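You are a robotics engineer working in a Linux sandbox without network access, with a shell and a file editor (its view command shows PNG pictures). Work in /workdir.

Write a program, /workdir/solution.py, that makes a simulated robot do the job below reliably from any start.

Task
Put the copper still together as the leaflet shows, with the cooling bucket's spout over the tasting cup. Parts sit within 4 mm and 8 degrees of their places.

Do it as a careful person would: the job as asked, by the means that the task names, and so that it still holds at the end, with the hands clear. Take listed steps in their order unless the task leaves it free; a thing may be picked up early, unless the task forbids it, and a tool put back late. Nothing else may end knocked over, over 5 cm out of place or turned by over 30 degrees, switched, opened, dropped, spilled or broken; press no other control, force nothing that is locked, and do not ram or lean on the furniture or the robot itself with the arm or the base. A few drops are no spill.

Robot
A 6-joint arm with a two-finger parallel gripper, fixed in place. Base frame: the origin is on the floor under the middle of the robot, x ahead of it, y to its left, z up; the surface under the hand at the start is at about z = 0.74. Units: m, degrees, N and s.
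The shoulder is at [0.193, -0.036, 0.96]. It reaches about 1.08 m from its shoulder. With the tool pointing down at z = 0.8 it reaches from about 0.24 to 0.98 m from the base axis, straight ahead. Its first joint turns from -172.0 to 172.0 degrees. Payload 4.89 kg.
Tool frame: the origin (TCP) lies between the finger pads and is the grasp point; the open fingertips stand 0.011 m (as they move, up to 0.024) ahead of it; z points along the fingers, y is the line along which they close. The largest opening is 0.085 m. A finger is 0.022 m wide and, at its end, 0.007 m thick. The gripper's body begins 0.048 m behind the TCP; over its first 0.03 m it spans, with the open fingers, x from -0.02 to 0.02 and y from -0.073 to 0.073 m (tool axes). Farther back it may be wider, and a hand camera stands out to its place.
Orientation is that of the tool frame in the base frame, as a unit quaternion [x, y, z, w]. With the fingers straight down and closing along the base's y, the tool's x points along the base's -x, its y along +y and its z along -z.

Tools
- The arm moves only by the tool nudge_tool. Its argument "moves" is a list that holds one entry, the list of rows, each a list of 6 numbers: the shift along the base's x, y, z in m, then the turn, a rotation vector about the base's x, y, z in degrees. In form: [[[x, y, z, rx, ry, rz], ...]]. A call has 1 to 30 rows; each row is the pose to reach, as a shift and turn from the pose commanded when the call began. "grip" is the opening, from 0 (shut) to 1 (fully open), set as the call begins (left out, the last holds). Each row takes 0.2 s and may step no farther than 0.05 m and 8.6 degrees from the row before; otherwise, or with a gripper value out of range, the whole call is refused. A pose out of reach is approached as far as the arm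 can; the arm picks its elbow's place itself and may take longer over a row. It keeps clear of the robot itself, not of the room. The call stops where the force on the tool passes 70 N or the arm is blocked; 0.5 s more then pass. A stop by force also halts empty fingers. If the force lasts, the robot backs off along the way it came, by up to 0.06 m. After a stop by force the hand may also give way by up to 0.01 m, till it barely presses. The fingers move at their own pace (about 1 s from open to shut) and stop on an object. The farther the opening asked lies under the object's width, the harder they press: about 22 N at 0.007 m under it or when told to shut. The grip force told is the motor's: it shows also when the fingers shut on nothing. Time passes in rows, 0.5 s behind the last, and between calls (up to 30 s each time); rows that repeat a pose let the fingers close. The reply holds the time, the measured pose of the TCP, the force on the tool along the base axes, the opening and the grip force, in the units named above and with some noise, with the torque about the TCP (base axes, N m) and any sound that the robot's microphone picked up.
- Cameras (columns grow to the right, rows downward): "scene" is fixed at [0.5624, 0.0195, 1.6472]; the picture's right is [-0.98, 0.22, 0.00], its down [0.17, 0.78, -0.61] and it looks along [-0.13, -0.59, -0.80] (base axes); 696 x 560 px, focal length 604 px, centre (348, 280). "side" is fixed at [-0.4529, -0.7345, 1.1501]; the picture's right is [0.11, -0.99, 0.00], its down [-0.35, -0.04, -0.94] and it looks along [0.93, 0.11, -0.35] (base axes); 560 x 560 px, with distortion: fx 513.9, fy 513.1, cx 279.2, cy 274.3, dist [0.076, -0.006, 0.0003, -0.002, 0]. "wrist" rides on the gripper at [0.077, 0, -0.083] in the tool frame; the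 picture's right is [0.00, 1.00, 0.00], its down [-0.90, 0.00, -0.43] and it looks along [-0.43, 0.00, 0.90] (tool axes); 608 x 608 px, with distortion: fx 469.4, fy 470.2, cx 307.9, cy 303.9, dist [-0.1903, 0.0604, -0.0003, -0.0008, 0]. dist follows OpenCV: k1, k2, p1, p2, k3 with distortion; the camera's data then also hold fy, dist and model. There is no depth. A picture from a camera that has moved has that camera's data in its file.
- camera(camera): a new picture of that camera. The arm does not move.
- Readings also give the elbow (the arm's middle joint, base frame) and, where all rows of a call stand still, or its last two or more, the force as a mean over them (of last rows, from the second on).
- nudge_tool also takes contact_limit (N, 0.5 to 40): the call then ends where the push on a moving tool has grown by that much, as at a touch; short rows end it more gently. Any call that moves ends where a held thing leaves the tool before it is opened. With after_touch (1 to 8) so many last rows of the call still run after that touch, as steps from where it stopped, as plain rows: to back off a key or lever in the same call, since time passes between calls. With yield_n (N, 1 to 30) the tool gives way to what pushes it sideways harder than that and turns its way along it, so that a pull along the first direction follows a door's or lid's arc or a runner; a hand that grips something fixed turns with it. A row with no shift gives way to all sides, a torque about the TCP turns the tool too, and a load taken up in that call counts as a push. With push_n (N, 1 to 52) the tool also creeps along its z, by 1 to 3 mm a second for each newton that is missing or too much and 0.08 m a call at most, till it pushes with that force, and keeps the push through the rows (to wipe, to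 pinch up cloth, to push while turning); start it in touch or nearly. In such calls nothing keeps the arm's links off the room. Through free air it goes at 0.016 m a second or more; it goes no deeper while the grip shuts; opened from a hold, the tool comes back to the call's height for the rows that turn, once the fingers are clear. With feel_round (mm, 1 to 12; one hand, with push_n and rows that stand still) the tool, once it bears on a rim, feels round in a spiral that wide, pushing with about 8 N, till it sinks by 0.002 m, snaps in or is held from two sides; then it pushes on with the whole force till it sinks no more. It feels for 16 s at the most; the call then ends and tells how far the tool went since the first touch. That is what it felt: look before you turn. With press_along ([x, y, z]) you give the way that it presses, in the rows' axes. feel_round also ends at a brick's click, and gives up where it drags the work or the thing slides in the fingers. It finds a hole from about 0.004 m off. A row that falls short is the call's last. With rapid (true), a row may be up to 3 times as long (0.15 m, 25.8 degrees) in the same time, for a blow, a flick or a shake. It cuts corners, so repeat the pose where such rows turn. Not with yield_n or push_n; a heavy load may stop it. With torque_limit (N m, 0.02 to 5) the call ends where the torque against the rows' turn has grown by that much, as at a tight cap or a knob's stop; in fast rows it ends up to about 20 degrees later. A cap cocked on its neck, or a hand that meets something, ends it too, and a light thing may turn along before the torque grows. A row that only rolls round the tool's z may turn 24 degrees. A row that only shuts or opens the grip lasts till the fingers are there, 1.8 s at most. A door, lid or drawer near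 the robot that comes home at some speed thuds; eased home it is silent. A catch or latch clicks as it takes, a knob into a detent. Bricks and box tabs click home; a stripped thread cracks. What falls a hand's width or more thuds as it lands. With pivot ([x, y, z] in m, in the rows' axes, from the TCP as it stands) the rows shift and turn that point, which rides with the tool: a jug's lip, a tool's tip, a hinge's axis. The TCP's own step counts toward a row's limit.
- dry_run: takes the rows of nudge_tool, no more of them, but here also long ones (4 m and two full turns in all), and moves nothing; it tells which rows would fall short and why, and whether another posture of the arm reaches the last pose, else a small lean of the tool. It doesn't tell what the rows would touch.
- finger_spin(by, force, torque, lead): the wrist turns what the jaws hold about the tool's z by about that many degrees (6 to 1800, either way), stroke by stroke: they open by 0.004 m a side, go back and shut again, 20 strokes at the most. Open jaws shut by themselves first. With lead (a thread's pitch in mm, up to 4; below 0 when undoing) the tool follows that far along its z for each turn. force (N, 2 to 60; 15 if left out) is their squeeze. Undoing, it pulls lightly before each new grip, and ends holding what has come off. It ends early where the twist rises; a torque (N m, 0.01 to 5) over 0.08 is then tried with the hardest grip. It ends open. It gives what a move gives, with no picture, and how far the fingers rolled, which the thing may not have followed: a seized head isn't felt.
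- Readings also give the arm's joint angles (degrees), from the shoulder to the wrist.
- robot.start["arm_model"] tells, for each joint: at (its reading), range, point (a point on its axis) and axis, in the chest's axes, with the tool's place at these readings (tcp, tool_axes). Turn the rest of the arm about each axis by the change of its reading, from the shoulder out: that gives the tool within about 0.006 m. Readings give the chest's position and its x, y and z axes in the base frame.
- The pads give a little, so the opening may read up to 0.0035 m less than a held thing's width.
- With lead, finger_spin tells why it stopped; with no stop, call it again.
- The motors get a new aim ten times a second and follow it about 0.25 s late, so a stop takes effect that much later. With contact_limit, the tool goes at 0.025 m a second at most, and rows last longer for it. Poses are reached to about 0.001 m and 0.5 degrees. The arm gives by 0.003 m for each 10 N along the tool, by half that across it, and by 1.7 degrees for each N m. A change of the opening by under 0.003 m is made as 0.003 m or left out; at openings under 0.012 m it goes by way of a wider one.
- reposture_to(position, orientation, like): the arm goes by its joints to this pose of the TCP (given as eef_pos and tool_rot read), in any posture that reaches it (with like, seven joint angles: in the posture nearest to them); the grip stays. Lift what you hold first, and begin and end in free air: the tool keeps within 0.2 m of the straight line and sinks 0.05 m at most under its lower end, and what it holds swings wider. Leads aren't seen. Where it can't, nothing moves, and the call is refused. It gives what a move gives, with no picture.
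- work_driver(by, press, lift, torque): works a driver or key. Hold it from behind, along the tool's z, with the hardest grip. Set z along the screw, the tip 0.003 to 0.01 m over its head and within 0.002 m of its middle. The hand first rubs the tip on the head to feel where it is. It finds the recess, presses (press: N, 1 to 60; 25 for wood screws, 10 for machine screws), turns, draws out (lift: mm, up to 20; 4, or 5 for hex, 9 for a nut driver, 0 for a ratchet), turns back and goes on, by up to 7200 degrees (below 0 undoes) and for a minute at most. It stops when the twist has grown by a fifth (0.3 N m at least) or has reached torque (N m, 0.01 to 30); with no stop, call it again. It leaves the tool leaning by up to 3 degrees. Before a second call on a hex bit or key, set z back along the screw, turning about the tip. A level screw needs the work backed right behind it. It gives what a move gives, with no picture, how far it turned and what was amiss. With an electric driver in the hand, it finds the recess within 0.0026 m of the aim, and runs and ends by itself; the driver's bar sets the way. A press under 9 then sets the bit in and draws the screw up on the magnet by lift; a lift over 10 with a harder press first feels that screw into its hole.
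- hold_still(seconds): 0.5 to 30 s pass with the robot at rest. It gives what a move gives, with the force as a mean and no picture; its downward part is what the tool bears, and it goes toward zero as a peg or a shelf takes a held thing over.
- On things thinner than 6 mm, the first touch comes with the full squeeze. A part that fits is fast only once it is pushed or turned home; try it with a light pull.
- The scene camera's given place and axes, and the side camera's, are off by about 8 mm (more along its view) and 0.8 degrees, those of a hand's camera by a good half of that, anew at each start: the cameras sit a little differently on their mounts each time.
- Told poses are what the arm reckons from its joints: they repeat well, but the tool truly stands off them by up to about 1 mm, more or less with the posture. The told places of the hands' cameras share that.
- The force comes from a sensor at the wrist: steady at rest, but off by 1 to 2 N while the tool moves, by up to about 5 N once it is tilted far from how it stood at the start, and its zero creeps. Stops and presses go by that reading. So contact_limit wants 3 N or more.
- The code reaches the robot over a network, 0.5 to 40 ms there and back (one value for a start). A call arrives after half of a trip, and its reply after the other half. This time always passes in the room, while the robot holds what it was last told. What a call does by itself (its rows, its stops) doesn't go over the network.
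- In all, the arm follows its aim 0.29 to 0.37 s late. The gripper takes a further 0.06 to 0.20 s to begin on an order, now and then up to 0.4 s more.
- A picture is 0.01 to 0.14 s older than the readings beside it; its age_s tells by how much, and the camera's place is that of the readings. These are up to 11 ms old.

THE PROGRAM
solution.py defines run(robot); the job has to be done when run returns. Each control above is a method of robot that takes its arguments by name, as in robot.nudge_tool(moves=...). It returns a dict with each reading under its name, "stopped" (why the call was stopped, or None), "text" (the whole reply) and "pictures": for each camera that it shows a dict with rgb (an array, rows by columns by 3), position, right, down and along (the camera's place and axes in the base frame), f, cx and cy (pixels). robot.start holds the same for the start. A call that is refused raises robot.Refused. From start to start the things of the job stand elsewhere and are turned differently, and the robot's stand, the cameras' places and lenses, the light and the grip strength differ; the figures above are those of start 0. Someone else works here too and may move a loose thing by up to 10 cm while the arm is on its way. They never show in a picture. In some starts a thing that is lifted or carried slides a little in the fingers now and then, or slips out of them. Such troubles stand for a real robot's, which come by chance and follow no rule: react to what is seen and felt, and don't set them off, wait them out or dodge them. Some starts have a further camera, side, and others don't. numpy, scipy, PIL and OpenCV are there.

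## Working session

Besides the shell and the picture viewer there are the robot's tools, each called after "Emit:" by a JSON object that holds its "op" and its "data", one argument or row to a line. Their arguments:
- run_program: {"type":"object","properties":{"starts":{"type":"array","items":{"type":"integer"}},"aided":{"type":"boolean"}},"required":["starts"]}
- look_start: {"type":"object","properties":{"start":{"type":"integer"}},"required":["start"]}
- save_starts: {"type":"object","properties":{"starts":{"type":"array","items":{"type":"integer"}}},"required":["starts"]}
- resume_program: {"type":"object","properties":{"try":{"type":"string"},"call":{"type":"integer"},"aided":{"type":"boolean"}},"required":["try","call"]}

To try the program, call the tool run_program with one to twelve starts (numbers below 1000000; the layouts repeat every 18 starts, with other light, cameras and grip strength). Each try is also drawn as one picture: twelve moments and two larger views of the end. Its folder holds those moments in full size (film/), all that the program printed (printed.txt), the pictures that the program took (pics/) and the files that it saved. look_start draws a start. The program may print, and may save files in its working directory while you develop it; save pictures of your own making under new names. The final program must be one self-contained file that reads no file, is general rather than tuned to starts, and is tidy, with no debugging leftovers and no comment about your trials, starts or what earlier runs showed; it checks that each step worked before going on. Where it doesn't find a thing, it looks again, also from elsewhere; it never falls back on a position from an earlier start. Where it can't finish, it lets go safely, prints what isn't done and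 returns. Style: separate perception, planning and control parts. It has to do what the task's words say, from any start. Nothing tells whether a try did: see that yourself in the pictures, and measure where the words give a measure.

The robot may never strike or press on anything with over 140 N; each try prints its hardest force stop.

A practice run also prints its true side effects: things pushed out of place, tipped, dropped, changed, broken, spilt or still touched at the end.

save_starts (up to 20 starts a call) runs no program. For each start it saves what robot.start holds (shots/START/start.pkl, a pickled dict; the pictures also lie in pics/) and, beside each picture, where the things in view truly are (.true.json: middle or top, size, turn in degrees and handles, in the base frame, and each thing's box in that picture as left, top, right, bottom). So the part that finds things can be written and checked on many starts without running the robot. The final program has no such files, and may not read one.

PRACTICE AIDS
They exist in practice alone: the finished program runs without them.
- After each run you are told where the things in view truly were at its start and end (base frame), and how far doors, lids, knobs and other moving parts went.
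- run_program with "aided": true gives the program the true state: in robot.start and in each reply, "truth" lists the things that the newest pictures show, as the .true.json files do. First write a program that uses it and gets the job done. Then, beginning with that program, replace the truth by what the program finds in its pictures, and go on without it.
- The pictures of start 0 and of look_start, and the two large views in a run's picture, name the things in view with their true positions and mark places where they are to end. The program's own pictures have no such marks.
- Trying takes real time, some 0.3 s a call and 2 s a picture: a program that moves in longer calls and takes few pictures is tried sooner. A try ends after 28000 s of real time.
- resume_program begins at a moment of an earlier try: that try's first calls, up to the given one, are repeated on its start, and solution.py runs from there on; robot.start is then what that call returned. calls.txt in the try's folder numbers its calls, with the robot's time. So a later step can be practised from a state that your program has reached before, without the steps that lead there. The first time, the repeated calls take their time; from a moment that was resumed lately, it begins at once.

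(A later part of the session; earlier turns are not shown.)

```bash
cd /workdir && cat src/e_world.py src/f_kin.py
```

```text
def steadiness(shape, down, angle):
    """How much a shape's centre rises, at the least, as it is tipped from resting on one side."""
    points = shape.cloud - shape.skin[:, :3].mean(axis=0)
    first, second = perpendiculars(down)
    tipped = unit([down + np.tan(np.radians(angle)) * (x * first + y * second)
                   for x, y, _ in map(direction, range(0, 360, 15))])
    return (points @ tipped.T).max(axis=0).min() - (points @ down).max()


@lru_cache(maxsize=None)
def rests(part):
    """The ways in which a part can rest on the table, upright first, as poses about its middle."""
    shape = part.shape
    faces = ConvexHull(shape.cloud - shape.skin[:, :3].mean(axis=0)).equations
    found = [-UP]
    for down in faces[np.argsort(-faces[:, 3]), :3]:
        alike = np.array([pose(yaw=angle)[:3, :3] @ down for angle in range(0, 360, part.period or 10)])
        if (np.max(alike @ np.array(found).T) < np.cos(np.radians(25))
                and steadiness(shape, down, 8) > -0.1 * MM):
            found.append(down)
    poses = []
    for down in found:
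        turn = pose(roll=180) if down[2] > 0.999 else twisted(
            np.eye(4), np.r_[0, 0, 0, turn_between(down, -UP)], np.zeros(3))
        middle = apply(turn, pivot_of(part))
        poses.append(shifted(turn, (-middle[0], -middle[1], -apply(turn, shape.cloud)[:, 2].min())))
    return poses


def pivot_of(part):
    """The point of a part about which it is turned in a search: on its axis, if it has one."""
    return part.shape.middle * (UP if part.shape.reach < 0.095 and part is not PIPE else 1)


def square(centre, half):
    return np.asarray(centre)[:2] + half * np.array([(-1, -1), (1, -1), (1, 1), (-1, 1)])


class World:
    """Where the things are, as far as the pictures have shown it."""

    SURE = 0.42

    def __init__(self):
        self.poses, self.seated, self.table = {}, [], TableMap()

    def bodies(self, *without):
        return [(part.shape, place) for part, place in self.poses.items() if part not in without]

    def around(self, place, *without):
        """The bodies that are near enough to a place to hide it or be seen behind it."""
        return [(shape, other) for shape, other in self.bodies(*without)
                if np.linalg.norm(apply(other, shape.middle) - place[:3, 3]) < shape.reach + 0.3]

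    def ideal(self, part):
        """The pose that a part has in a still without play."""
        return self.poses[BASE] if part is BASE else self.ideal(part.host) @ pose(
            np.array(part.seat) * MM)

    def seat(self, part):
        """The pose for a part: in its host, and as near to the ideal as the play allows."""
        ideal = self.ideal(part)
        ends = [(self.poses[part.host], ideal)]
        if part is PIPE:
            ends.append((self.poses[COIL], self.ideal(COIL)))
        points = []
        for host, due in ends:
            point = apply(host, np.array(part.seat) * MM)[:2]
            offset = due[:2, 3] - point
            points.append(point + unit(offset) * min(0.6 * np.linalg.norm(offset), 0.8 * MM))
        if part is PIPE:
            span = points[1] - points[0]
            start = (points[0] + points[1] - PIPE_SPAN * MM * unit(span)) / 2
            return pose((*start, ideal[2, 3]), heading(span))
        return pose((*points[0], ideal[2, 3]), yaw_of(ideal))

    def rate(self, part, place, views, extra=()):
        return likeness(part.shape, place, views, [*self.around(place, part), *extra])

    def refine(self, part, place, views, freedom=None, extra=(), spreads=(4, 2.5, 1.5, 1.0, 0.7)):
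        """Fit a part to the views; by default it may slide and turn as it does on a table."""
        if freedom is None:
            freedom = SLIDE_AND_TURN if part.period or tilt_of(place) > 10 else SLIDE
        return fit(part.shape, place, views, freedom, [*self.around(place, part), *extra], spreads)

    def follow(self, part, views, extra=()):
        """Update a part's pose if it is about where it was. None if the views can't tell."""
        place = self.refine(part, self.poses[part], views, extra=extra)
        score = self.rate(part, place, views, extra)
        if score is not None and score > self.SURE:
            self.poses[part] = place
        return None if score is None else score > self.SURE

    def follow_base(self, views, extra=()):
        """Update the pose of the base and, with it, those of the parts seated on it."""
        before = self.poses[BASE]
        found = self.follow(BASE, views, extra)
        self.carry_along(before)
        return found

    def carry_along(self, before):
        for part in self.seated:
            self.poses[part] = self.poses[BASE] @ inverse(before) @ self.poses[part]

    def shows(self, part, views):
        """Whether one of the views would show most of a part that is where it is thought to be."""
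        place = self.poses[part]
        points = apply(place, spread_sample(part.shape.skin, 40)[:, :3])
        return any(view.sees(points, self.around(place, part)).mean() > 0.7 for view in views)

    def sits(self, part, views):
        """Whether the views show a part level in its seat. If so, its pose is set there."""
        seat = self.seat(part)
        turn = wrap(yaw_of(self.poses[part]) - yaw_of(seat), part.period) if part.period else 0.0
        level = self.refine(part, seat @ pose(yaw=turn), views)
        free = self.refine(part, level, views, ANY_WAY, spreads=(6, 4, 2.5, 1.5, 1.0, 0.7))
        score, rival = (self.rate(part, place, views) or 0.0 for place in (level, free))
        turn = wrap(yaw_of(level) - yaw_of(seat), part.period) if part.period > 90 else 0.0
        if (score > max(self.SURE, 0.85 * rival) and abs(turn) < 5
                and np.linalg.norm(level[:3, 3] - seat[:3, 3]) < 3 * MM):
            self.poses[part] = level
            return True
        return False

    def attempt(self, part, start, views, freedom=None, spreads=(4, 2, 1)):
        """A fit of a part from a starting pose, with its score."""
        place = self.refine(part, start, views, freedom, spreads=spreads)
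        sunk = apply(place, part.shape.cloud)[:, 2].min() < TABLE - 3 * MM
        return 0.0 if sunk else self.rate(part, place, views) or 0.0, place

    def examine(self, part, views):
        """Fit a part in whatever way it leans or is turned over. Returns whether it is there."""
        shape, place, pivot = part.shape, self.poses[part], pivot_of(part)
        clues = [Evidence(view, self.around(place, part)) for view in views]
        starts = [place, place @ pose(pivot, roll=180) @ pose(-pivot)]
        if part in (BUCKET, COIL, TRIVET):
            spin = np.array([0, 0, 0, 0, 0, np.radians(part.period / 2)])
            starts = [align(shape, start, clues, spin, pivot, start[:3, :3]) for start in starts]
        starts += [align(shape, start, clues, np.array([0.012, 0.012, 0.02, 0.5, 0.5, 0.5]), pivot)
                   for start in (place, *starts)]
        score, free = best_of(self.attempt(part, start, views, ANY_WAY, (6, 4, 2.5, 1.5, 1.0, 0.7))
                              for start in starts)
        resting, settled = self.attempt(part, place, views, spreads=(4, 2.5, 1.5, 1.0, 0.7))
        self.poses[part] = settled if resting > 0.95 * score else free
        return max(score, resting) > self.SURE

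    def pick_out(self, part, votes, clues, fallen=False):
        """The best of the poses that the votes suggest for a part, with its score."""
        shape, pivot, large = part.shape, pivot_of(part), part.shape.reach > 0.12
        ways = rests(part) if fallen else rests(part)[:1]
        if part is PIPE:
            ways = [shifted(ways[0], 12 * MM * UP), *ways[1:]]
        guesses = []
        for rest in ways:
            on_end = abs(rest[2, 2]) > 0.99
            spins = on_end and part in (BUCKET, COIL)
            period = 1 if spins else part.period or 1 if on_end else 360
            peaks = votes.peaks(shape, rest, range(0, period, 6 if large else 12), 4)
            guesses += [(score, place, np.radians(part.period / 2) if spins else 0.15)
                        for score, place in peaks]
        options = [(0.0, None)]
        for _, place, turn in sorted(guesses, key=lambda guess: -guess[0])[:10 if fallen else 4]:
            views = [clue.view for clue in clues if clue.view.inside(
                clue.view.project(apply(place, shape.middle)), -600 * shape.reach)]
            level = align(shape, place, clues, np.array([0.012, 0.012, 0, 0, 0, turn]), pivot)
            options.append(self.attempt(part, level, views,
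                                        spreads=(8, 5, 3, 2, 1) if large else (4, 2, 1)))
            if not large and 0.05 < options[-1][0] < 0.7 > best_of(options)[0]:
                lean = 0.5 * fallen
                raised = align(shape, level, clues, np.array([0.01, 0.01, 0.025, lean, lean, lean]),
                               pivot)
                score, raised = self.attempt(part, raised, views, ANY_WAY)
                options.append((score - 0.1, raised))
            if best_of(options)[0] > 0.72 and not large and not fallen:
                break
        return best_of(options)

    def search(self, parts, views, near=None, fallen=False, least=SURE):
        """Look for parts on the table, or near a point of it. Returns those not found."""
        for part in parts:
            self.poses.pop(part, None)
        area = self.table.outline
        if near is not None:
            _, area = cv2.intersectConvexConvex(area, square(near, 0.25).astype(np.float32))
        if area is None or len(area) < 3:
            return list(parts)
        clues = [Evidence(view, self.bodies()) for view in views]
        votes = Votes(clues, cv2.convexHull(area)[:, 0], max(p.shape.reach for p in parts) + 0.02)
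        for part in parts:
            score, place = self.pick_out(part, votes, clues, fallen)
            if score > least:
                self.poses[part] = place
        return [part for part in parts if part not in self.poses]


# ======================================================================================
# Planning
# ======================================================================================

def tool_pose(position, yaw, pitch=0.0):
    """A tool pose with the fingers down, or pitched from there toward the heading yaw.

    The hand camera stands on the side opposite to that heading.
    """
    return pose(position, yaw, 180 - pitch)


def backed(tool, distance):
    return shifted(tool, -distance * tool[:3, 2])


class Kinematics:
    """The arm's geometry, read from its model.

    A posture is (swing, reach, height, pitch, splay, roll): the first joint's angle, the place of
    the wrist in the arm's plane, and the three angles of the tool against that plane (radians).
    """

    def __init__(self, start):
        model = start["arm_model"]
        points, axes = np.array(model["point"]), np.array(model["axis"])
        chest = np.array(start["chest position"])
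        side = unit(axes[1])
        self.centre = points[0] + chest
        self.offset = (points[5] - points[0]) @ side
        self.upper, self.fore = (np.linalg.norm(np.cross(b - a, side))
                                 for a, b in ((points[1], points[3]), (points[3], points[4])))
        self.span = self.upper + self.fore - 0.01
        self.wrist = abs((points[6] - points[5]) @ axes[5])
        self.hand = (np.array(model["tcp"]) - points[5]) @ axes[6]
        self.swing_limit = np.radians(model["range"][0][1] - 10)
        self.roll_limit = np.radians(model["range"][6][1] - 5)

    def posture(self, tool):
        """The posture for a tool pose, or one for each of an array of them."""
        forward = tool[..., :3, 2]
        x, y, z = np.moveaxis(tool[..., :3, 3] - self.hand * forward - self.centre, -1, 0)
        swing = np.arctan2(y, x) - np.arcsin(self.offset / np.maximum(np.hypot(x, y), 0.2))
        cos, sin = np.cos(swing), np.sin(swing)
        out = cos[..., None] * tool[..., 0, :3] + sin[..., None] * tool[..., 1, :3]
        side = cos[..., None] * tool[..., 1, :3] - sin[..., None] * tool[..., 0, :3]
        pitch = np.arctan2(out[..., 2], -forward[..., 2])
        return np.array([swing, x * cos + y * sin - self.wrist * np.cos(pitch),
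                         z - self.wrist * np.sin(pitch), pitch,
                         np.arcsin(np.clip(side[..., 2], -1, 1)),
                         np.arctan2(side[..., 0], side[..., 1])])

    def strain(self, tool):
        """A cost for tool poses that is infinite where the arm doesn't reach them with ease."""
        swing, reach, height, pitch, splay, roll = self.posture(tool)
        span = np.hypot(reach, height)
        easy = ((reach > 0.14) & (0.22 < span) & (span < self.span) & (-0.95 < pitch) & (pitch < 1.7)
                & (np.abs(splay) < 1.1) & (np.abs(roll) < self.roll_limit)
                & (np.abs(swing) < self.swing_limit))
        return np.where(easy, np.exp((span - self.span) / 0.015) + splay ** 2 + 0.04 * roll ** 2,
                        np.inf)

    def raised(self, posture, level):
        """The posture with the TCP at least at a level, drawn in if it wouldn't reach there."""
        result = posture.copy()
        result[2] += max(level - self.tool(posture)[2, 3], 0.0)
        result[1] = min(result[1], np.sqrt(max(self.span ** 2 - result[2] ** 2, 0.02)))
        return result

    @staticmethod
    def effort(begin, end):
        """The length of the way between two postures, with turns counted as lengths too."""
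        swing, reach, height, pitch, splay, roll = np.abs(end - begin)
        shift = np.linalg.norm([swing * (max(begin[1], end[1]) + 0.2), reach, height])
        return max(shift + 0.25 * np.hypot(pitch, splay),
                   0.3 * (abs((end - begin)[0] - (end - begin)[5]) + np.hypot(pitch, splay)))

    def tool(self, posture):
        swing, reach, height, pitch, splay, roll = posture
        hub = (reach + self.wrist * np.cos(pitch), self.offset, height + self.wrist * np.sin(pitch))
        turn = pose(hub, 0, 180 - np.degrees(pitch), -np.degrees(splay))
        return (pose(self.centre, np.degrees(swing)) @ turn
                @ pose((0, 0, self.hand), np.degrees(roll)))

    def links(self, posture):
        """Centres of balls, 5.5 cm in radius, that cover the arm from the elbow to the hand."""
        swing, reach, height, pitch, splay, _ = posture
        span = np.hypot(reach, height)
        rise = np.arctan2(height, reach) + np.arccos(
            np.clip((span ** 2 + self.upper ** 2 - self.fore ** 2) / (2 * span * self.upper), -1, 1))
        elbow = self.upper * np.array([np.cos(rise), 0, np.sin(rise)])
        wrist, side = np.array([reach, 0, height]), np.array([0, self.offset, 0])
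        across = np.array([np.cos(pitch), 0, np.sin(pitch)])
        hub = wrist + side + self.wrist * across
        forward = np.array([np.sin(pitch) * np.cos(splay), np.sin(splay),
                            -np.cos(pitch) * np.cos(splay)])
        balls = np.vstack([np.linspace(elbow, wrist, 8), np.linspace(elbow, elbow + 1.2 * side, 4),
                           np.linspace(wrist - 0.1 * side, wrist + side, 4),
                           np.linspace(wrist + side - 0.015 * across, hub, 3),
                           np.linspace(hub - 0.015 * forward, hub + 0.07 * forward, 3)])
        return apply(pose(self.centre, np.degrees(swing)), balls)
```

```bash
cd /workdir && cat src/g_plan.py src/h_arm.py
```

```text
OPEN = 0.085
PLAY = 0.016
APPROACH = (0.0, 0.02, 0.045, 0.08, 0.13)
TIGHT = 3.5 * MM


def box_distances(boxes, points, far):
    """For each box, how far the nearest point is from it; negative if one lies inside."""
    middles, halves = (boxes[:, :3] + boxes[:, 3:]) / 2, (boxes[:, 3:] - boxes[:, :3]) / 2
    for axis in (2, 0, 1):
        points = points[(points[:, axis] > boxes[:, axis].min() - far)
                        & (points[:, axis] < boxes[:, 3 + axis].max() + far)]
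    x, y, z = (np.abs(points[:, k] - middles[:, k, None]) - halves[:, k, None] for k in range(3))
    outside = np.sqrt(np.maximum(x, 0) ** 2 + np.maximum(y, 0) ** 2 + np.maximum(z, 0) ** 2)
    return np.min(outside + np.minimum(np.maximum(np.maximum(x, y), z), 0), axis=1, initial=far)


def hand_at(gap):
    return hand_boxes(round(min(gap, OPEN) / MM)) * MM


def headroom(boxes, upward):
    """How high boxes are over the table, given the row of the tool's pose that tells heights."""
    middles, halves = (boxes[:, :3] + boxes[:, 3:]) / 2, (boxes[:, 3:] - boxes[:, :3]) / 2
    return (upward[..., 3:] + upward[..., :3] @ middles.T - np.abs(upward[..., :3]) @ halves.T
            - TABLE)


def slant(upward):
    """A cost for a tool that doesn't point straight down, given the same row."""
    return 10 * (1 + upward[..., 2])


def attitude_cost(upward, width):
    """The cost of a pinching tool's slant; infinite where the hand would meet the table."""
    heights = np.minimum(*(headroom(hand_at(gap), upward) for gap in (width, width + PLAY)))
    heights[..., :2] *= 2
    return np.where(heights.min(axis=-1) > TIGHT, slant(upward), np.inf)


@lru_cache(maxsize=None)
def grasps(handle):
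    """The tool poses in a part's frame that pinch a handle, with their costs."""
    line = np.linspace(handle.start, handle.end, 21) * MM
    length, tip = np.linalg.norm(line[-1] - line[0]), fingertip(handle.width * MM)
    middles = np.array([(side * MM, 0, tip - depth * MM) for side in (0, -4, 4, -7, 7)
                        for depth in (-2, 0, 2, 4, 7, 10, 14, 19)])
    holds, costs = [], []
    for closing in map(unit, handle.closings):
        first = unit(np.cross(closing, np.cross(line[0] - line[-1], closing)) * 1e-3
                     + closing[2] * closing - UP)
        for angle in np.radians(range(0, 360, 10)):
            forward = np.cos(angle) * first + np.sin(angle) * np.cross(closing, first)
            hold = np.eye(4)
            hold[:3, :3] = np.c_[np.cross(closing, forward), closing, forward]
            x, _, z = np.moveaxis((line - line[10]) @ hold[:3, :3] + middles[:, None], -1, 0)
            on_pad = (np.abs(x) < 10 * MM) & (z < tip - MM) & (z > tip - 36 * MM)
            for middle, across, along, on in zip(middles, x, z, on_pad):
                touch = length * on.mean()
                if touch >= 4 * MM:
                    holds.append(shifted(hold, line[10] - hold[:3, :3] @ middle))
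                    costs.append(5 * np.exp(-touch / (5 * MM)) + 0.03 * abs(middle[0]) / MM
                                 + 2.5 * np.exp((along[on].mean() - tip) / (4 * MM))
                                 + 2.5 * np.exp((np.abs(across[on]).min() - 11 * MM) / (3 * MM)))
    return np.array(holds), np.array(costs) + handle.cost


def fits_hand(part, hold, width):
    """Whether the hand keeps clear of the part as it comes, open, and as it pinches it."""
    points = apply(inverse(hold), part.shape.cloud)
    return all(box_distances(hand_at(gap), points + back * UP, 2 * MM).min() > margin
               for gap, back, margin in ((width + 2.5 * MM, 0, 0), (width + PLAY, 0, 1.5 * MM),
                                         (width + PLAY, 0.015, MM), (width + PLAY, 0.035, MM)))


def copies(period):
    return np.array([pose(yaw=angle) for angle in range(0, 360, period or 15)])


@dataclass
class Goals:
    """Poses for a part: each of some attitudes at each of some sites, which keep heights."""

    attitudes: np.ndarray
    rise: float
    sites: np.ndarray = field(default_factory=lambda: np.eye(4)[None])

    def floor(self, holds, width):
        """For each hold, a cost that no tool pose for these goals is under."""
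        return np.min([attitude_cost(row @ holds, width) for row in self.attitudes[:, 2]], axis=0)

    def poses(self, hold, width):
        """The goals that come into question for a hold."""
        costs = attitude_cost(self.attitudes[:, 2] @ hold, width)
        return (self.sites[:, None] @ self.attitudes[costs < costs.min() + 1]).reshape(-1, 4, 4)


def put_down_goals(part, tilt, sites):
    """Ways to leave a part on the table, first those that bring it nearest to standing upright.

    The tilt is the one that it has lain at.
    """
    steady = [rest for rest in rests(part) if steadiness(part.shape, -rest[2, :3], 15) > -0.25 * MM]
    for rest in sorted(steady, key=lambda rest: max(tilt_of(rest) - tilt, 0) + tilt_of(rest)):
        turns = np.eye(4)[None] if tilt_of(rest) < 5 else copies(part.period)
        yield Goals(shifted(rest, TABLE * UP) @ turns, 0.025, sites)


class Space:
    """The room that the arm has among some bodies."""

    FAR = 0.03

    def __init__(self, kinematics, bodies):
        self.kinematics = kinematics
        self.clouds = [(apply(place, shape.middle), shape.reach, apply(place, shape.cloud))
                       for shape, place in bodies]
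        self.tree = cKDTree(np.vstack([np.zeros((1, 3)), *(cloud for *_, cloud in self.clouds)]))

    def room(self, tool, gap, load=None):
        """The least clearance of the arm, the hand and its load, which is points in the tool frame.

        The pads, whose place is known best, count as farther off than they are.
        """
        boxes, centre = hand_at(gap), apply(tool, (0.02, 0, -0.06))
        near = [cloud for middle, reach, cloud in self.clouds
                if np.linalg.norm(middle - centre) < reach + 0.16]
        hand = np.minimum(headroom(boxes, tool[2]), box_distances(
            boxes, apply(inverse(tool), np.vstack([np.zeros((1, 3)), *near])), self.FAR))
        hand[:2] *= 2
        links = self.kinematics.links(self.kinematics.posture(tool))
        room = min(hand.min(), self.distance(links, 0.06 + self.FAR) - 0.06)
        return room if load is None else min(room, self.distance(apply(tool, load), self.FAR))

    def distance(self, points, far):
        return min(self.tree.query(points, distance_upper_bound=far)[0].min(), far,
                   points[:, 2].min() - TABLE)

    def best_tool(self, tools, width, rise, bound=np.inf, extra=0.0):
        """Of tool poses at which to take or leave a part, the best one's cost and index.

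        The hand needs room to come or go along its fingers, open, and to rise with the part.
        """
        stations = np.repeat(tools[None], len(APPROACH) + 4, axis=0)
        stations[:len(APPROACH), :, :3, 3] -= np.multiply.outer(APPROACH, tools[:, :3, 2])
        stations[len(APPROACH):, :, 2, 3] += np.linspace(0, rise, 4)[:, None]
        gaps = [width + PLAY] * len(APPROACH) + [width] * 4
        cheap = extra + slant(tools[:, 2]) + self.kinematics.strain(stations).max(axis=0)
        best = (bound, None)
        for index in np.argsort(cheap):
            if cheap[index] >= best[0] - 0.05:
                break
            cost = cheap[index]
            for tool, gap in zip(stations[:, index], gaps):
                room = self.room(tool, gap)
                cost = max(cost, cheap[index] + 4 * np.exp(-room / (5 * MM))
                           if room > TIGHT else np.inf)
                if cost >= best[0]:
                    break
            else:
                best = (cost, index)
        return best

    def plan_move(self, part, place, goals, rise=0.04, bound=26.0):
        """The best way to take a part for one of the goals: the hold and its width, or None."""
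        start, options = Goals(place @ copies(part.period), rise), []
        for handle in part.handles:
            (holds, costs), width = grasps(handle), handle.width * MM
            leave = goals.floor(holds, width)
            floor = costs + start.floor(holds, width) + leave
            options += [(floor[i], costs[i], leave[i], holds[i], width)
                        for i in np.flatnonzero(floor < bound)]
        plan, patience = None, 25
        for floor, cost, least, hold, width in sorted(options, key=lambda option: option[0]):
            if floor >= bound or not patience:
                break
            takes, leaves = start.poses(hold, width) @ hold, goals.poses(hold, width) @ hold
            strains = [self.kinematics.strain(tools).min() for tools in (takes, leaves)]
            if floor + sum(strains) >= bound or not fits_hand(part, hold, width):
                continue
            patience -= plan is not None
            take, index = self.best_tool(takes, width, start.rise, bound - cost - least)
            if index is None:
                continue
            leave, goal = self.best_tool(leaves, width, goals.rise, bound - cost - take)
            if goal is not None:
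                bound, plan = cost + take + leave, (inverse(place) @ takes[index], width)
        return plan

    def free_sites(self, outline, near, count=3):
        """Free places on the table, in easy reach and not far from a point, at all headings."""
        steps = np.arange(-1.0, 1.0, 0.03)
        spots = np.dstack(np.meshgrid(steps, steps)).reshape(-1, 2)
        edge = depth_inside(outline, spots)
        spots, edge = spots[edge > 0.08], edge[edge > 0.08]
        free, _ = cKDTree(self.tree.data[::5, :2]).query(spots)
        radius = np.linalg.norm(spots - self.kinematics.centre[:2], axis=1)
        costs = (np.linalg.norm(spots - near[:2], axis=1) + 8 * np.maximum(0.14 - free, 0)
                 + 4 * np.maximum(0.15 - edge, 0) + 3 * np.maximum(np.abs(radius - 0.62) - 0.08, 0))
        sites = []
        for _ in range(count if len(spots) else 0):
            spot = spots[costs.argmin()]
            sites += [pose((*spot, 0), yaw) for yaw in range(0, 360, 15)]
            costs[np.linalg.norm(spots - spot, axis=1) < 0.1] += 0.3
        return np.array(sites)

    def way_out(self, tool, gap, load, rise):
        """The shift that lifts a load: straight up unless it lies under something."""
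        def room(shift):
            return min(self.room(shifted(tool, share * shift), gap, load)
                       for share in np.linspace(0.25, 1, 6))

        if room(rise * UP) > min(self.room(tool, gap, load) - MM, MM):
            return rise * UP
        return max([rise * UP] + [0.06 * direction(angle) + lift * UP for lift in (0.012, rise)
                                  for angle in range(0, 360, 30)], key=room)

    def route(self, start, goal, gap, load=None):
        """Postures that lead up from one tool pose, over all that is in the way and down to another."""
        arm = self.kinematics
        first, last = arm.posture(start), arm.posture(goal)
        ends = [self.room(tool, gap, load) for tool in (start, goal)]
        far = np.linalg.norm(start[:2, 3] - goal[:2, 3]) > 0.08

        def clear(begin, end, margin, floor=TABLE - 1):
            for posture in np.linspace(begin, end, 2 + int(arm.effort(begin, end) / 0.015)):
                tool = arm.tool(posture)
                lowest = min(headroom(hand_at(gap), tool[2]).min() + TABLE,
                             np.inf if load is None else apply(tool, load)[:, 2].min())
                if lowest < floor or self.room(tool, gap, load) < margin:
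                    return False
            return True

        for level in np.arange(min(start[2, 3], goal[2, 3]), 1.3, 0.02):
            up, over = arm.raised(first, level), arm.raised(last, level)
            if (clear(up, over, 0.02, TABLE + 0.12 * far)
                    and clear(first, up, min(ends[0] - MM, 2 * MM))
                    and clear(over, last, min(ends[1] - MM, 2 * MM))):
                return [first, up, over, last]
        return None

    def viewpoints(self, targets, distance, count, hiders, eyes=(), gap=OPEN, load=None):
        """Tool poses from which the camera sees some points, from sides as different as may be."""
        middle, options = targets.mean(axis=0), []
        for yaw in range(0, 360, 30):
            for pitch in (-10, 5, 20, 35):
                tool = tool_pose((0, 0, 0), yaw, pitch)
                camera = tool @ TOLD_MOUNT
                eye = middle - distance * unit(camera[:3, 2] - 0.15 * camera[:3, 1])
                tool[:3, 3] = eye - camera[:3, 3]
                strain = self.kinematics.strain(tool)
                if np.isfinite(strain) and self.room(tool, gap, load) > 0.025:
                    depth, _ = cast(hiders, eye, unit(targets - eye))
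                    hidden = np.mean(depth < np.linalg.norm(targets - eye, axis=1))
                    options.append((80 * hidden + 10 * (strain + slant(tool[2])), eye, tool))
        eyes, chosen = list(eyes), []
        while options and len(chosen) < count:
            _, eye, tool = options.pop(np.argmin([
                cost - min([50, *(angle_between(eye - middle, other - middle) for other in eyes)])
                for cost, eye, _ in options]))
            eyes.append(eye)
            chosen.append(tool)
        return sorted(chosen, key=lambda tool: self.kinematics.posture(tool)[5])


def survey_stations(kinematics, rings, pitch):
    """Tool poses high over the table, in rings around the robot."""
    for radius in rings:
        for angle in np.arange(-150, 150, np.degrees(0.26 / (radius + 0.1))):
            tool = tool_pose((kinematics.centre + radius * direction(angle)) * (1, 1, 0)
                             + (TABLE + 0.37) * UP, angle, pitch)
            if np.isfinite(kinematics.strain(tool)):
                yield tool


# ======================================================================================
# Control
# ======================================================================================

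class Mishap(Exception):
    """A step didn't go as planned and has to be begun again."""


class Stuck(Exception):
    """The job can't go on."""


class Arm:
    """The robot's motions and readings."""

    STRIDE = 0.034

    def __init__(self, robot):
        self.robot, self.camera, self.kinematics = robot, Camera(), Kinematics(robot.start)
        self.read(robot.start)

    def read(self, reply):
        self.tool = pose(reply["eef_pos"])
        self.tool[:3, :3] = Rotation.from_quat(reply["tool_rot"]).as_matrix()
        self.gap, self.squeeze = reply["finger_gap"], reply["finger_force"]

    def look(self):
        view = View(self.robot.camera(camera="wrist")["pictures"]["wrist"], self.camera, self.gap)
        self.tool = view.tool
        return view

    def run(self, tools, **options):
        """Go through tool poses. Returns why the robot stopped, if it did."""
        for batch in np.array_split(np.array(tools), 1 + (len(tools) - 1) // 30):
            rows = [[*(tool[:3, 3] - self.tool[:3, 3]),
                     *np.degrees(rotation_between(self.tool, tool))] for tool in batch]
            try:
                reply = self.robot.nudge_tool(moves=[np.round(rows, 5).tolist()], **options)
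            except self.robot.Refused as refusal:
                raise Mishap(f"a move was refused: {refusal}") from refusal
            self.read(reply)
            if reply["stopped"]:
                return reply["stopped"]
        return None

    def glide(self, way, effort, stride=STRIDE):
        """Follow a way, a function from 0..1 to tool poses, starting and stopping gently."""
        pieces = 1 + int(effort / stride / 17)
        steps = np.linspace(0, 1, 3 + int(1.5 * effort / stride / pieces))[1:]
        shares = [*(steps ** 2 * (3 - 2 * steps)), 1.0]
        for piece in range(pieces):
            tools = [way((piece + share) / pieces) for share in shares]
            stopped = self.run(tools)
            if stopped or apart(self.tool, tools[-1]) > 0.015:
                raise Mishap(stopped or "the arm fell short")

    def travel(self, route):
        for begin, end in zip(route, route[1:]):
            effort = self.kinematics.effort(begin, end)
            if effort > 0.5 * MM:
                self.glide(lambda share: self.kinematics.tool(begin + share * (end - begin)), effort)

    def line(self, goal, stride=0.02):
        start = self.tool
        self.glide(lambda share: blend(start, goal, share), apart(start, goal), stride)

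    def feel(self, goal, stride, limit):
        """Go slowly in a straight line, stopping at a touch. Returns whether it stopped."""
        shares = np.linspace(0, 1, 2 + int(apart(self.tool, goal) / stride))[1:]
        tools = [blend(self.tool, goal, share) for share in shares]
        return self.run([*tools, goal], contact_limit=limit) is not None

    def grip(self, gap):
        self.run([self.tool] * 3, grip=float(np.clip(gap / OPEN, 0, 1)))
```

```bash
cd /workdir && cat src/i_job.py dev/debug.py dev/t6.py
```

```text
@dataclass
class Load:
    """A part in the hand: the tool's pose in its frame, the pinched width and its tilt before."""

    part: Part
    hold: np.ndarray
    width: float
    tilt: float

    def body(self, tool):
        return self.part.shape, tool @ inverse(self.hold)

    def points(self):
        return apply(inverse(self.hold), self.part.shape.cloud[::7])


class Job:
    """The assembly, step by step."""

    ATTEMPTS = 14
    SURVEYS = (((0.36, 0.58, 0.80), 0), ((0.3, 0.47, 0.69), 15))

    def __init__(self, robot):
        self.arm, self.world, self.load = Arm(robot), World(), None
        self.world.table.add(View(robot.start["pictures"]["wrist"], self.arm.camera, self.arm.gap))

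    # ---- Getting about ----

    def space(self, *without):
        return Space(self.arm.kinematics, self.world.bodies(*without))

    def travel(self, goal):
        route = self.space().route(self.arm.tool, goal, self.arm.gap,
                                   self.load and self.load.points())
        if route is None:
            raise Mishap("there is no free way")
        self.arm.travel(route)

    def back_off(self, distance=0.1):
        """Draw the empty hand back along its fingers, as far as it has room."""
        arm, space = self.arm, self.space()
        least, goal = min(space.room(arm.tool, arm.gap), TIGHT) - 2 * MM, None
        for step in np.linspace(0.01, distance, 10):
            tool = backed(arm.tool, step)
            if space.room(tool, arm.gap) < least or np.isinf(arm.kinematics.strain(tool)):
                break
            goal = tool
        if goal is not None:
            arm.line(goal)

    # ---- Looking ----

    def look(self):
        """A picture with the empty fingers out of the way."""
        if self.arm.gap < OPEN - 5 * MM and self.space().room(self.arm.tool, OPEN) > 0.01:
            self.arm.grip(OPEN)
        return self.arm.look()

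    def survey(self, rings, pitch):
        """Pictures from above of the whole table, whose outline grows with them."""
        kinematics, table, views = self.arm.kinematics, self.world.table, []
        space = self.space()
        stations = [tool for tool in survey_stations(kinematics, rings, pitch)
                    if space.room(tool, OPEN) > 0.025]
        while True:
            here = kinematics.posture(self.arm.tool)
            wanted = [index for index, tool in enumerate(stations) if not views
                      or depth_inside(table.outline, apply(tool, (-0.08, 0, 0.3))) > -0.08]
            if not wanted:
                return views
            self.travel(stations.pop(min(wanted, key=lambda index: kinematics.effort(
                here, kinematics.posture(stations[index])))))
            views.append(self.look())
            table.add(views[-1])

    def look_round(self, part, place, distance, count, known=()):
        """Pictures of a part's place from other sides than those of the known views."""
        targets, views = apply(place, spread_sample(part.shape.skin, 60)[:, :3]), []
        for tool in self.space().viewpoints(targets, distance, count, self.world.bodies(part),
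                                            [view.eye for view in known]):
            self.travel(tool)
            views.append(self.look())
        return views

    def look_closely(self, part, count, known=()):
        return self.look_round(part, self.world.poses[part],
                               min(0.19 + 1.3 * part.shape.reach, 0.36), count, known)

    def take_stock(self):
        """Find all the things on the table, and the hand camera's true mount."""
        world, camera, views = self.world, self.arm.camera, []
        for rings, pitch in self.SURVEYS:
            views += self.survey(rings, pitch)
            if not world.search([BASE], views, least=0.25):
                break
        else:
            raise Stuck("the base is not to be seen")
        world.poses[BASE], = calibrate(camera, world.bodies(), views, (12, 8, 5, 3, 2, 1.5, 1))
        missing = world.search([LEAFLET, STAND], views, least=0.3) + world.search(LARGEST_FIRST, views)
        near = self.look_round(BASE, world.poses[BASE], 0.33, 5)
        if not world.follow(BASE, near):
            self.relocate(BASE)
            views, near = [], self.look_round(BASE, world.poses[BASE], 0.33, 5)
        world.poses[BASE], = calibrate(camera, [(BASE.shape, world.poses[BASE])], views + near,
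                                       (3, 2, 1.5, 1, 1))
        for part in missing:
            self.find(part)
        self.review(near)

    def sweeps(self, part, last):
        """Sets of pictures in which to look for a part: around its last place, then everywhere."""
        if last is not None:
            views = []
            for _ in range(2):
                views += self.look_round(part, last, 0.42, 3, views)
                yield views, apply(last, part.shape.middle)
        for rings, pitch in self.SURVEYS:
            yield self.survey(rings, pitch), None

    def find(self, part, last=None):
        """Look for a part, however it lies. Returns whether it has been found."""
        world = self.world
        world.poses.pop(part, None)
        for views, near in self.sweeps(part, last):
            if not world.search([part], views, near, fallen=part in STEPS, least=0.2):
                close = self.look_closely(part, 3)
                if world.examine(part, close) if part in STEPS else world.follow(part, close):
                    self.sightings += views
                    return True
                del world.poses[part]
        return False

    def relocate(self, part):
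        """Look for a thing that isn't where it was."""
        world, before = self.world, self.world.poses[part]
        if part in world.seated:
            world.seated.remove(part)
        found = self.find(part, before)
        if part is BASE:
            if not found:
                raise Stuck("the base is not to be seen")
            world.carry_along(before)

    def review(self, views):
        """Check the things that the views show. Returns whether one had been moved."""
        world, moved = self.world, False
        for part, before in list(world.poses.items()):
            if (world.shows(part, views) and (world.rate(part, before, views) or 0.0) < 0.15
                    and not (world.follow_base(views) if part is BASE else world.follow(part, views))):
                self.relocate(part)
                moved = True
        return moved

    # ---- Taking a part ----

    def seat_goals(self, part):
        return Goals(self.world.seat(part) @ copies(part.period), part.depth * MM + 0.03)

    def table_goals(self, part, place, tilt):
        sites = self.space(part).free_sites(self.world.table.outline, place[:3, 3])
        return put_down_goals(part, tilt, sites)

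    def rise(self, part):
        """How far a part has to be lifted to come free."""
        lowest = apply(self.world.poses[part], part.shape.cloud)[:, 2].min()
        return 0.04 if lowest < TABLE + 0.015 else max(0.04, part.depth * MM + 0.02)

    def plan(self, part):
        """How to take a part for its seat or else to set it down better: the hold and its width."""
        space, place = self.space(part), self.world.poses[part]
        for goals in (self.seat_goals(part), *self.table_goals(part, place, tilt_of(place))):
            plan = space.plan_move(part, place, goals, self.rise(part))
            if plan:
                return plan
        raise Stuck(f"there is no way to take the {part.name}")

    def reach_for(self, part, hold, width):
        """Bring the open fingers round a part, looking on the way whether all is as it was."""
        world, arm, planned = self.world, self.arm, self.world.poses[part]
        self.travel(backed(planned @ hold, APPROACH[-1]))
        views = [self.look()]
        for distance in (APPROACH[2], APPROACH[2] - 5 * MM):
            if not world.follow(part, views[-1:]):
                self.back_off()
                self.relocate(part)
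                raise Mishap(f"the {part.name} wasn't there")
            if apart(world.poses[part] @ hold, planned @ hold) > 0.02 or self.review(views[-1:]):
                raise Mishap("something has been moved")
            if len(views) == 1:
                arm.grip(width + PLAY)
            arm.line(backed(world.poses[part] @ hold, distance))
            if len(views) == 1:
                views.append(arm.look())
        tool = world.poses[part] @ hold
        if arm.feel(tool, 3 * MM, 4) and apart(arm.tool, tool) > 2.5 * MM:
            self.back_off()
            self.relocate(part)
            raise Mishap(f"the fingers met something at the {part.name}")

    def take(self, part):
        world, arm = self.world, self.arm
        if part not in world.poses and not self.find(part):
            raise Stuck(f"the {part.name} is not to be seen")
        hold, width = self.plan(part)
        self.reach_for(part, hold, width)
        arm.grip(width - 9 * MM)
        rise, place = self.rise(part), world.poses.pop(part)
        self.load = Load(part, inverse(place) @ arm.tool, width, tilt_of(place))
        self.check_grip()
        lifted = shifted(arm.tool, self.space().way_out(arm.tool, arm.gap, self.load.points(), rise))
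        if arm.feel(lifted, 4 * MM, 15):
            raise Mishap(f"the {part.name} didn't come up with the hand")
        self.measure_load(arm.look())

    def holding(self):
        load, arm = self.load, self.arm
        return arm.squeeze > 6 and max(load.width - 7 * MM, MM) < arm.gap < load.width + 7 * MM

    def check_grip(self):
        if not self.holding():
            raise Mishap(f"the {self.load.part.name} is not in the fingers")

    def measure_load(self, view):
        """See how the part sits in the fingers."""
        self.check_grip()
        load = self.load
        score, place = find_in_hand(*load.body(view.tool), view, self.world.around(view.tool))
        if score > 0.2:
            load.hold = inverse(place) @ view.tool
        return score

    # ---- Leaving a part ----

    def choose_goal(self, goals):
        """The goal that suits the load as it is held, or None."""
        load = self.load
        poses = goals.poses(load.hold, load.width)
        turns = [apart(self.arm.tool, shifted(tool, self.arm.tool[:3, 3] - tool[:3, 3]))
                 for tool in poses @ load.hold]
        _, index = self.space().best_tool(poses @ load.hold, load.width, goals.rise,
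                                          extra=0.3 * np.array(turns))
        return None if index is None else poses[index]

    def aim(self):
        """Look at the load and its seat. Returns the tool pose that seats it with the least turn."""
        world, load, view = self.world, self.load, self.arm.look()
        self.measure_load(view)
        held = [load.body(view.tool)]
        world.follow_base([view], held)
        for host in (DOME, COIL) if load.part is PIPE else (load.part.host,):
            if host is not BASE:
                world.follow(host, [view], held)
        seat = world.seat(load.part)
        turn = yaw_of(held[0][1]) - yaw_of(seat)
        period = load.part.period
        return seat @ pose(yaw=period * round(turn / period) if period else turn) @ load.hold

    def lower(self, tool):
        """Go down gently to about a tool pose, till the load rests."""
        if not self.arm.feel(shifted(tool, 2.5 * MM * UP), 1.5 * MM, 4):
            self.arm.feel(shifted(tool, -5 * MM * UP), 0.6 * MM, 3)

    def seat(self):
        """Put the load into its seat and let go. Returns False, still holding it, if it can't."""
        arm, part = self.arm, self.load.part
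        goals = self.seat_goals(part)
        goal = self.choose_goal(goals)
        if goal is None:
            return False
        self.travel(shifted(goal @ self.load.hold, goals.rise * UP))
        for _ in range(3):
            for height in (8 * MM, 4 * MM):
                tool = self.aim()
                if self.space().room(tool, arm.gap) < 0:
                    arm.line(shifted(arm.tool, 0.02 * UP))
                    return False
                arm.line(shifted(tool, (part.depth * MM + height) * UP))
            self.lower(tool)
            view = arm.look()
            self.measure_load(view)
            if self.load.body(view.tool)[1][2, 3] - goal[2, 3] < max(3.5 * MM, min(
                    part.depth, 12) * MM / 2):
                self.release()
                return True
            arm.line(shifted(arm.tool, (tool[2, 3] + part.depth * MM + 0.015 - arm.tool[2, 3]) * UP))
        return False

    def set_down(self):
        """Leave the load at a free place on the table, as near to upright as its hold allows."""
        arm, load = self.arm, self.load
        for goals in self.table_goals(load.part, load.body(arm.tool)[1], load.tilt):
            goal = self.choose_goal(goals)
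            if goal is not None:
                break
        else:
            raise Stuck(f"there is no way to set the {load.part.name} down")
        self.travel(shifted(goal @ load.hold, goals.rise * UP))
        self.measure_load(arm.look())
        arm.line(shifted(goal @ load.hold, 8 * MM * UP))
        self.lower(goal @ load.hold)
        self.release()
        if not self.world.examine(load.part, self.look_closely(load.part, 2)):
            self.relocate(load.part)

    def release(self):
        self.check_grip()
        arm, load = self.arm, self.load
        self.world.poses[load.part], self.load = load.body(arm.tool)[1], None
        arm.grip(load.width + PLAY)
        self.back_off()

    def confirm(self, part):
        """Look at a part from several sides and tell whether it is in its seat."""
        world, views = self.world, [self.look()]
        for count in (1, 2):
            views += self.look_closely(part, count, views)
            world.follow_base(views)
            if world.sits(part, views):
                return True
        if not world.examine(part, views):
            self.relocate(part)
        return False

    # ---- The whole job ----

    def recover(self):
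        """Get the hand free, and learn where a part that it has lost has gone."""
        arm, load = self.arm, self.load
        if load is not None and self.holding():
            self.set_down()
        elif load is not None:
            self.load, last = None, load.body(arm.tool)[1]
            arm.grip(min(arm.gap + PLAY + 9 * MM, load.width + PLAY))
            self.back_off(0.06)
            self.sightings = []
            self.find(load.part, shifted(last, (TABLE - last[2, 3]) * UP))
            self.review(self.sightings)

    def fit_in(self, part):
        """One attempt at a step, which may only get the part into a better position for the next."""
        self.take(part)
        if not self.seat():
            self.set_down()
        elif self.confirm(part):
            self.world.seated.append(part)

    def next_part(self):
        return next((part for part in STEPS if part not in self.world.seated), None)

    def check_still(self):
        """Look at the finished still from all round, and strike off what no longer sits."""
        world = self.world
        views = self.look_round(BOILER, shifted(world.poses[BASE], 0.08 * UP), 0.36, 4)
        world.follow_base(views)
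        for part in STEPS:
            if world.shows(part, views) and not (world.sits(part, views) or self.confirm(part)):
                if part in world.seated:
                    world.seated.remove(part)

    def run(self):
        self.sightings = []
        self.take_stock()
        attempts = dict.fromkeys(STEPS, 0)
        while part := self.next_part():
            attempts[part] += 1
            if attempts[part] > self.ATTEMPTS:
                raise Stuck(f"the {part.name} didn't go into its seat")
            try:
                self.recover()
                if part is self.next_part():
                    self.fit_in(part)
                if not self.next_part():
                    self.check_still()
            except Mishap as mishap:
                print(f"{part.name}: {mishap}")

    def stand_clear(self):
        """Leave whatever the hand holds where it is, gently, and draw the hand away."""
        arm = self.arm
        if self.load is not None and self.holding():
            lowest = apply(arm.tool, self.load.points())[:, 2].min()
            arm.feel(shifted(arm.tool, (TABLE - lowest - 5 * MM) * UP), 2 * MM, 4)
            self.release()
        self.load, here = None, arm.kinematics.posture(arm.tool)
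        space = self.space()
        self.travel(min((tool for tool in survey_stations(arm.kinematics, (0.36,), 0)
                         if space.room(tool, OPEN) >= space.FAR),
                        key=lambda tool: arm.kinematics.effort(here, arm.kinematics.posture(tool))))


def run(robot):
    job = Job(robot)
    for stage in (job.run, job.stand_clear):
        try:
            stage()
        except (Stuck, Mishap) as reason:
            print(f"Stopped: {reason}.")
    left = [part.name for part in STEPS if part not in job.world.seated]
    print(f"Not in place: {', '.join(left)}." if left else "The still is assembled.")


# ---- DEV ONLY ----
import pickle, time, traceback, json
_LOG = open('log.txt', 'w'); _N = [0]; _TRUTH = {}; _T = [0.0]; _PICS = []; _T0 = time.process_time()
_NAMES = {'still base': BASE, 'spirit burner': BURNER, 'wick holder': WICK, 'tasting cup': CUP, 'iron trivet': TRIVET,
          'copper boiler': BOILER, 'copper dome': DOME, 'cooling bucket': BUCKET, 'copper coil': COIL,
          'swan neck pipe': PIPE, 'thermometer': THERMOMETER, 'pipe stand': STAND, 'leaflet': LEAFLET}
def _log(*a):
    print(f'[{_N[0]} t{_T[0]:.0f} c{time.process_time()-_T0:.0f}]', *a, file=_LOG, flush=True)
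def _p(m):
    return f'({m[0,3]*1000:.1f},{m[1,3]*1000:.1f},{m[2,3]*1000:.1f} y{yaw_of(m):.1f} t{tilt_of(m):.1f})'
def _bbox(part, place):
    c = apply(place, part.shape.cloud)
    return c
def _cmp(part, place):
    t = _TRUTH.get(part)
    if t is None: return ''
    c = apply(place, part.shape.cloud); loc = apply(pose(yaw=-t['yaw']), c)
    mid = apply(pose(yaw=t['yaw']), (loc.min(0) + loc.max(0)) / 2)
    if not part.period: mid = (c.min(0) + c.max(0)) / 2
    return f" err{np.round((mid - t['centre']) * 1000, 1).tolist()} truth(y{t['yaw']} t{t.get('tilt')} z{t.get('foot_top_z')})"
class _Robot:
    def __init__(self, robot):
        self._r = robot; self.start = robot.start; self.Refused = robot.Refused
        self._truth(robot.start)
    def _truth(self, r):
        for t in r.get('truth') or []:
            if t['name'] in _NAMES: _TRUTH[_NAMES[t['name']]] = t
    def __getattr__(self, name):
        f = getattr(self._r, name)
        def call(**k):
            _N[0] += 1
            r = f(**k); self._truth(r)
            if name == 'camera':
                p = dict(r['pictures'][k['camera']]); rgb = p.pop('rgb')
                _PICS.append((_N[0], p, _JOB[0].arm.gap if _JOB else 0, r.get('truth')))
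                _log('   cam', len(_PICS) - 1)
            else:
                _T[0] = r['time']
                o = {a: b for a, b in k.items() if a != 'moves'}
                m = k.get('moves', [[[0] * 6]])[0]
                _log('   ', name[:5], len(m), np.round(np.array(m[-1]) * [1e3, 1e3, 1e3, 1, 1, 1], 1).tolist(), o, '->', r['eef_pos'], 'F', r['contact_force'], 'M', r['moment'], 'g', r['finger_gap'], r['finger_force'], r['stopped'] or '',
                     *[l for l in r['text'].split('\n') if any(w in l.lower() for w in ('sound', 'short', 'thud', 'click', 'microph'))])
            return r
        return call
_JOB = []; _STATES = []
def _wrap(cls, name, show=None):
    f = getattr(cls, name)
    def g(self, *a, **k):
        d = ' '.join(x.name if isinstance(x, Part) else str([y.name for y in x]) if isinstance(x, (list, tuple)) and x and isinstance(x[0], Part) else '' for x in a)
        if cls is Job: _log(name, d)
        try:
            r = f(self, *a, **k)
        except Exception as e:
            _log(name, 'raised', repr(e)); raise
        if show: _log(name, d, '=>', show(self, r, *a, **k))
        if _JOB:
            j = _JOB[0]
            _STATES.append((_N[0], len(_PICS), name, {p.name: m.copy() for p, m in j.world.poses.items()}, j.load and (j.load.part.name, j.load.hold.copy()), j.arm.camera.mount.copy()))
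        return r
    setattr(cls, name, g)
def _show_parts(w, parts):
    return '; '.join(f'{p.name[:8]} {_p(w.poses[p])}{_cmp(p, w.poses[p])}' if p in w.poses else f'{p.name} MISSING' for p in parts)
_SHOW = {
 'take_stock': lambda s, r: _p(s.arm.camera.mount) + '\n  ' + _show_parts(s.world, list(s.world.poses)).replace('; ', '\n  '),
 'measure_load': lambda s, r, v, *a, **k: f'{r} hold {_p(s.load.hold)} part {_p(s.load.body(v.tool)[1])}{_cmp(s.load.part, s.load.body(v.tool)[1])}',
 'confirm': lambda s, r, p, *a: f'{r} {_show_parts(s.world, [p])} seat {_p(s.world.seat(p))}',
 'find': lambda s, r, p, *a: _show_parts(s.world, [p]),
}
for _n, _f in list(vars(Job).items()):
    if callable(_f) and _n not in ('__init__', 'space', 'open_wide', 'travel', 'check_grip', 'aim', 'run') and not isinstance(_f, (staticmethod, type)):
        _wrap(Job, _n, _SHOW.get(_n))
_wrap(World, 'follow', lambda s, r, p, v, extra=(), *a, **k: f'{r} {s.rate(p, s.poses[p], v, extra)} {_show_parts(s, [p])}')
_wrap(World, 'pick_out', lambda s, r, p, *a, **k: f'{r[0]:.2f} ' + (_p(r[1]) if r[1] is not None else ''))
_init = Job.__init__
def _init2(self, robot):
    _init(self, robot); _JOB.append(self)
Job.__init__ = _init2
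_run = run
def run(robot):
    try:
        _run(_Robot(robot))
    except Exception:
        traceback.print_exc(); _log(traceback.format_exc())
    finally:
        _log('END')
        pickle.dump((_PICS, _STATES, {k: v for k, v in robot.start.items() if k != 'pictures'}), open('dbg.pkl', 'wb'))
# offline planner chain: t6.py nominal K.. | drops K.. | rests K PART..
exec(open('/workdir/dev/lib.py').read())
class FakeArm: pass
def mkjob(start,poses,table):
    j=Job.__new__(Job);j.arm=FakeArm();j.arm.kinematics=Kinematics(start);j.world=World();j.world.poses=dict(poses);j.world.table=table;j.load=None
    j.arm.tool=tool_pose((0.45,-0.1,1.1),0);j.arm.gap=OPEN;return j
def chain(j,p,n=5):
    o='';w=j.world
    for _ in range(n):
        t=time.time();o+=f' [{tilt_of(w.poses[p]):.0f}]'
        try: hold,wd=j.plan(p)
        except Stuck: return o+' STUCK'+f' {time.time()-t:.0f}s'
        a=w.poses[p]@hold;r1=j.space().route(j.arm.tool,backed(a,0.13),OPEN);rise=j.rise(p);pl=w.poses.pop(p)
        j.load=Load(p,hold,wd,tilt_of(pl));S=j.space();out=S.way_out(a,wd,j.load.points(),rise);j.arm.tool=shifted(a,out)
        G=j.seat_goals(p);g=j.choose_goal(G);fin=g is not None
        if not fin:
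            for G in j.table_goals(p,pl,tilt_of(pl)):
                g=j.choose_goal(G)
                if g is not None: break
        if g is None: w.poses[p]=pl;return o+' NOGOAL'
        b=g@hold;r2=S.route(j.arm.tool,shifted(b,G.rise*UP),wd,j.load.points())
        o+=f" w{wd/MM:.0f} {180-tilt_of(a):.0f}>{180-tilt_of(b):.0f} r{S.room(a,wd+PLAY)/MM:.0f}/{S.room(b,wd+PLAY)/MM:.0f}{'' if r1 else ' R1!'}{'' if r2 else ' R2!'}{' side' if abs(out[0])+abs(out[1])>0 else ''} {time.time()-t:.0f}s"
        w.poses[p]=g;j.load=None;j.arm.tool=backed(b,0.1)
        if fin: return o+' OK'
    return o+' LOOP'
def layout(k):
    start,shots,T=load(k);mt,Q=pickle.load(open(f'/workdir/data/fit{k}.pkl','rb'));cam=Camera();tb=TableMap()
    V=[View(s[1],cam,0.085) for s in shots if s[0]=='survey'];cam.mount=mt
    for v in V: tb.add(v)
    return start,{PARTS[n]:p for n,p in Q.items()},tb
def before(j,p):
    for q in STEPS[:STEPS.index(p)]: j.world.poses[q]=j.world.seat(q)
if __name__=='__main__':
  mode=sys.argv[1]
  if mode=='nominal':
    for k in map(int,sys.argv[2:]):
        j=mkjob(*layout(k));print(k,' |'.join(SHORT[p][:3]+chain(j,p).replace(' [0]','').replace(' OK','') for p in STEPS),flush=True)
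  if mode=='drops':
    for k in map(int,sys.argv[2:]):
        start,Q,tb=layout(k+18);r=Run(f'012_start{k}')
        for name,n0,n1,last,known,t in pickle.load(open(r.d+'/drops.pkl','rb')):
            p=BYNAME[name];nx=[x for x in r.states if x[1]>=n1 and name in x[3]]
            if t['centre'][2]<0.7 or tilt_of(nx[0][3][name])<5 or p is BURNER: continue
            j=mkjob(start,Q,tb);before(j,p);j.world.poses[p]=nx[0][3][name];print(k,SHORT[p],chain(j,p),flush=True)
  if mode=='rests':
    rng=np.random.default_rng(int(sys.argv[2]));start,Q,tb=layout(int(sys.argv[2]))
    for p in [PARTS[n] for n in sys.argv[3:]] or STEPS:
        for rest in rests(p)[1:]:
            j=mkjob(start,Q,tb);before(j,p);S=j.space(p)
            while True:
                pl=pose((*(Q[p][:2,3]+rng.normal(0,0.06,2)),TABLE),rng.uniform(0,360))@rest
                if S.tree.query(apply(pl,p.shape.cloud[::5]))[0].min()>2*MM and depth_inside(tb.outline,pl[:3,3])>0.04 and cKDTree(S.tree.data[:,:2]).query(pl[:2,3])[0]>0.008: break
            j.world.poses[p]=pl;print(sys.argv[2],SHORT[p],f'R{np.linalg.norm(pl[:2,3]-(0.06,0)):.2f}',chain(j,p),flush=True)
```

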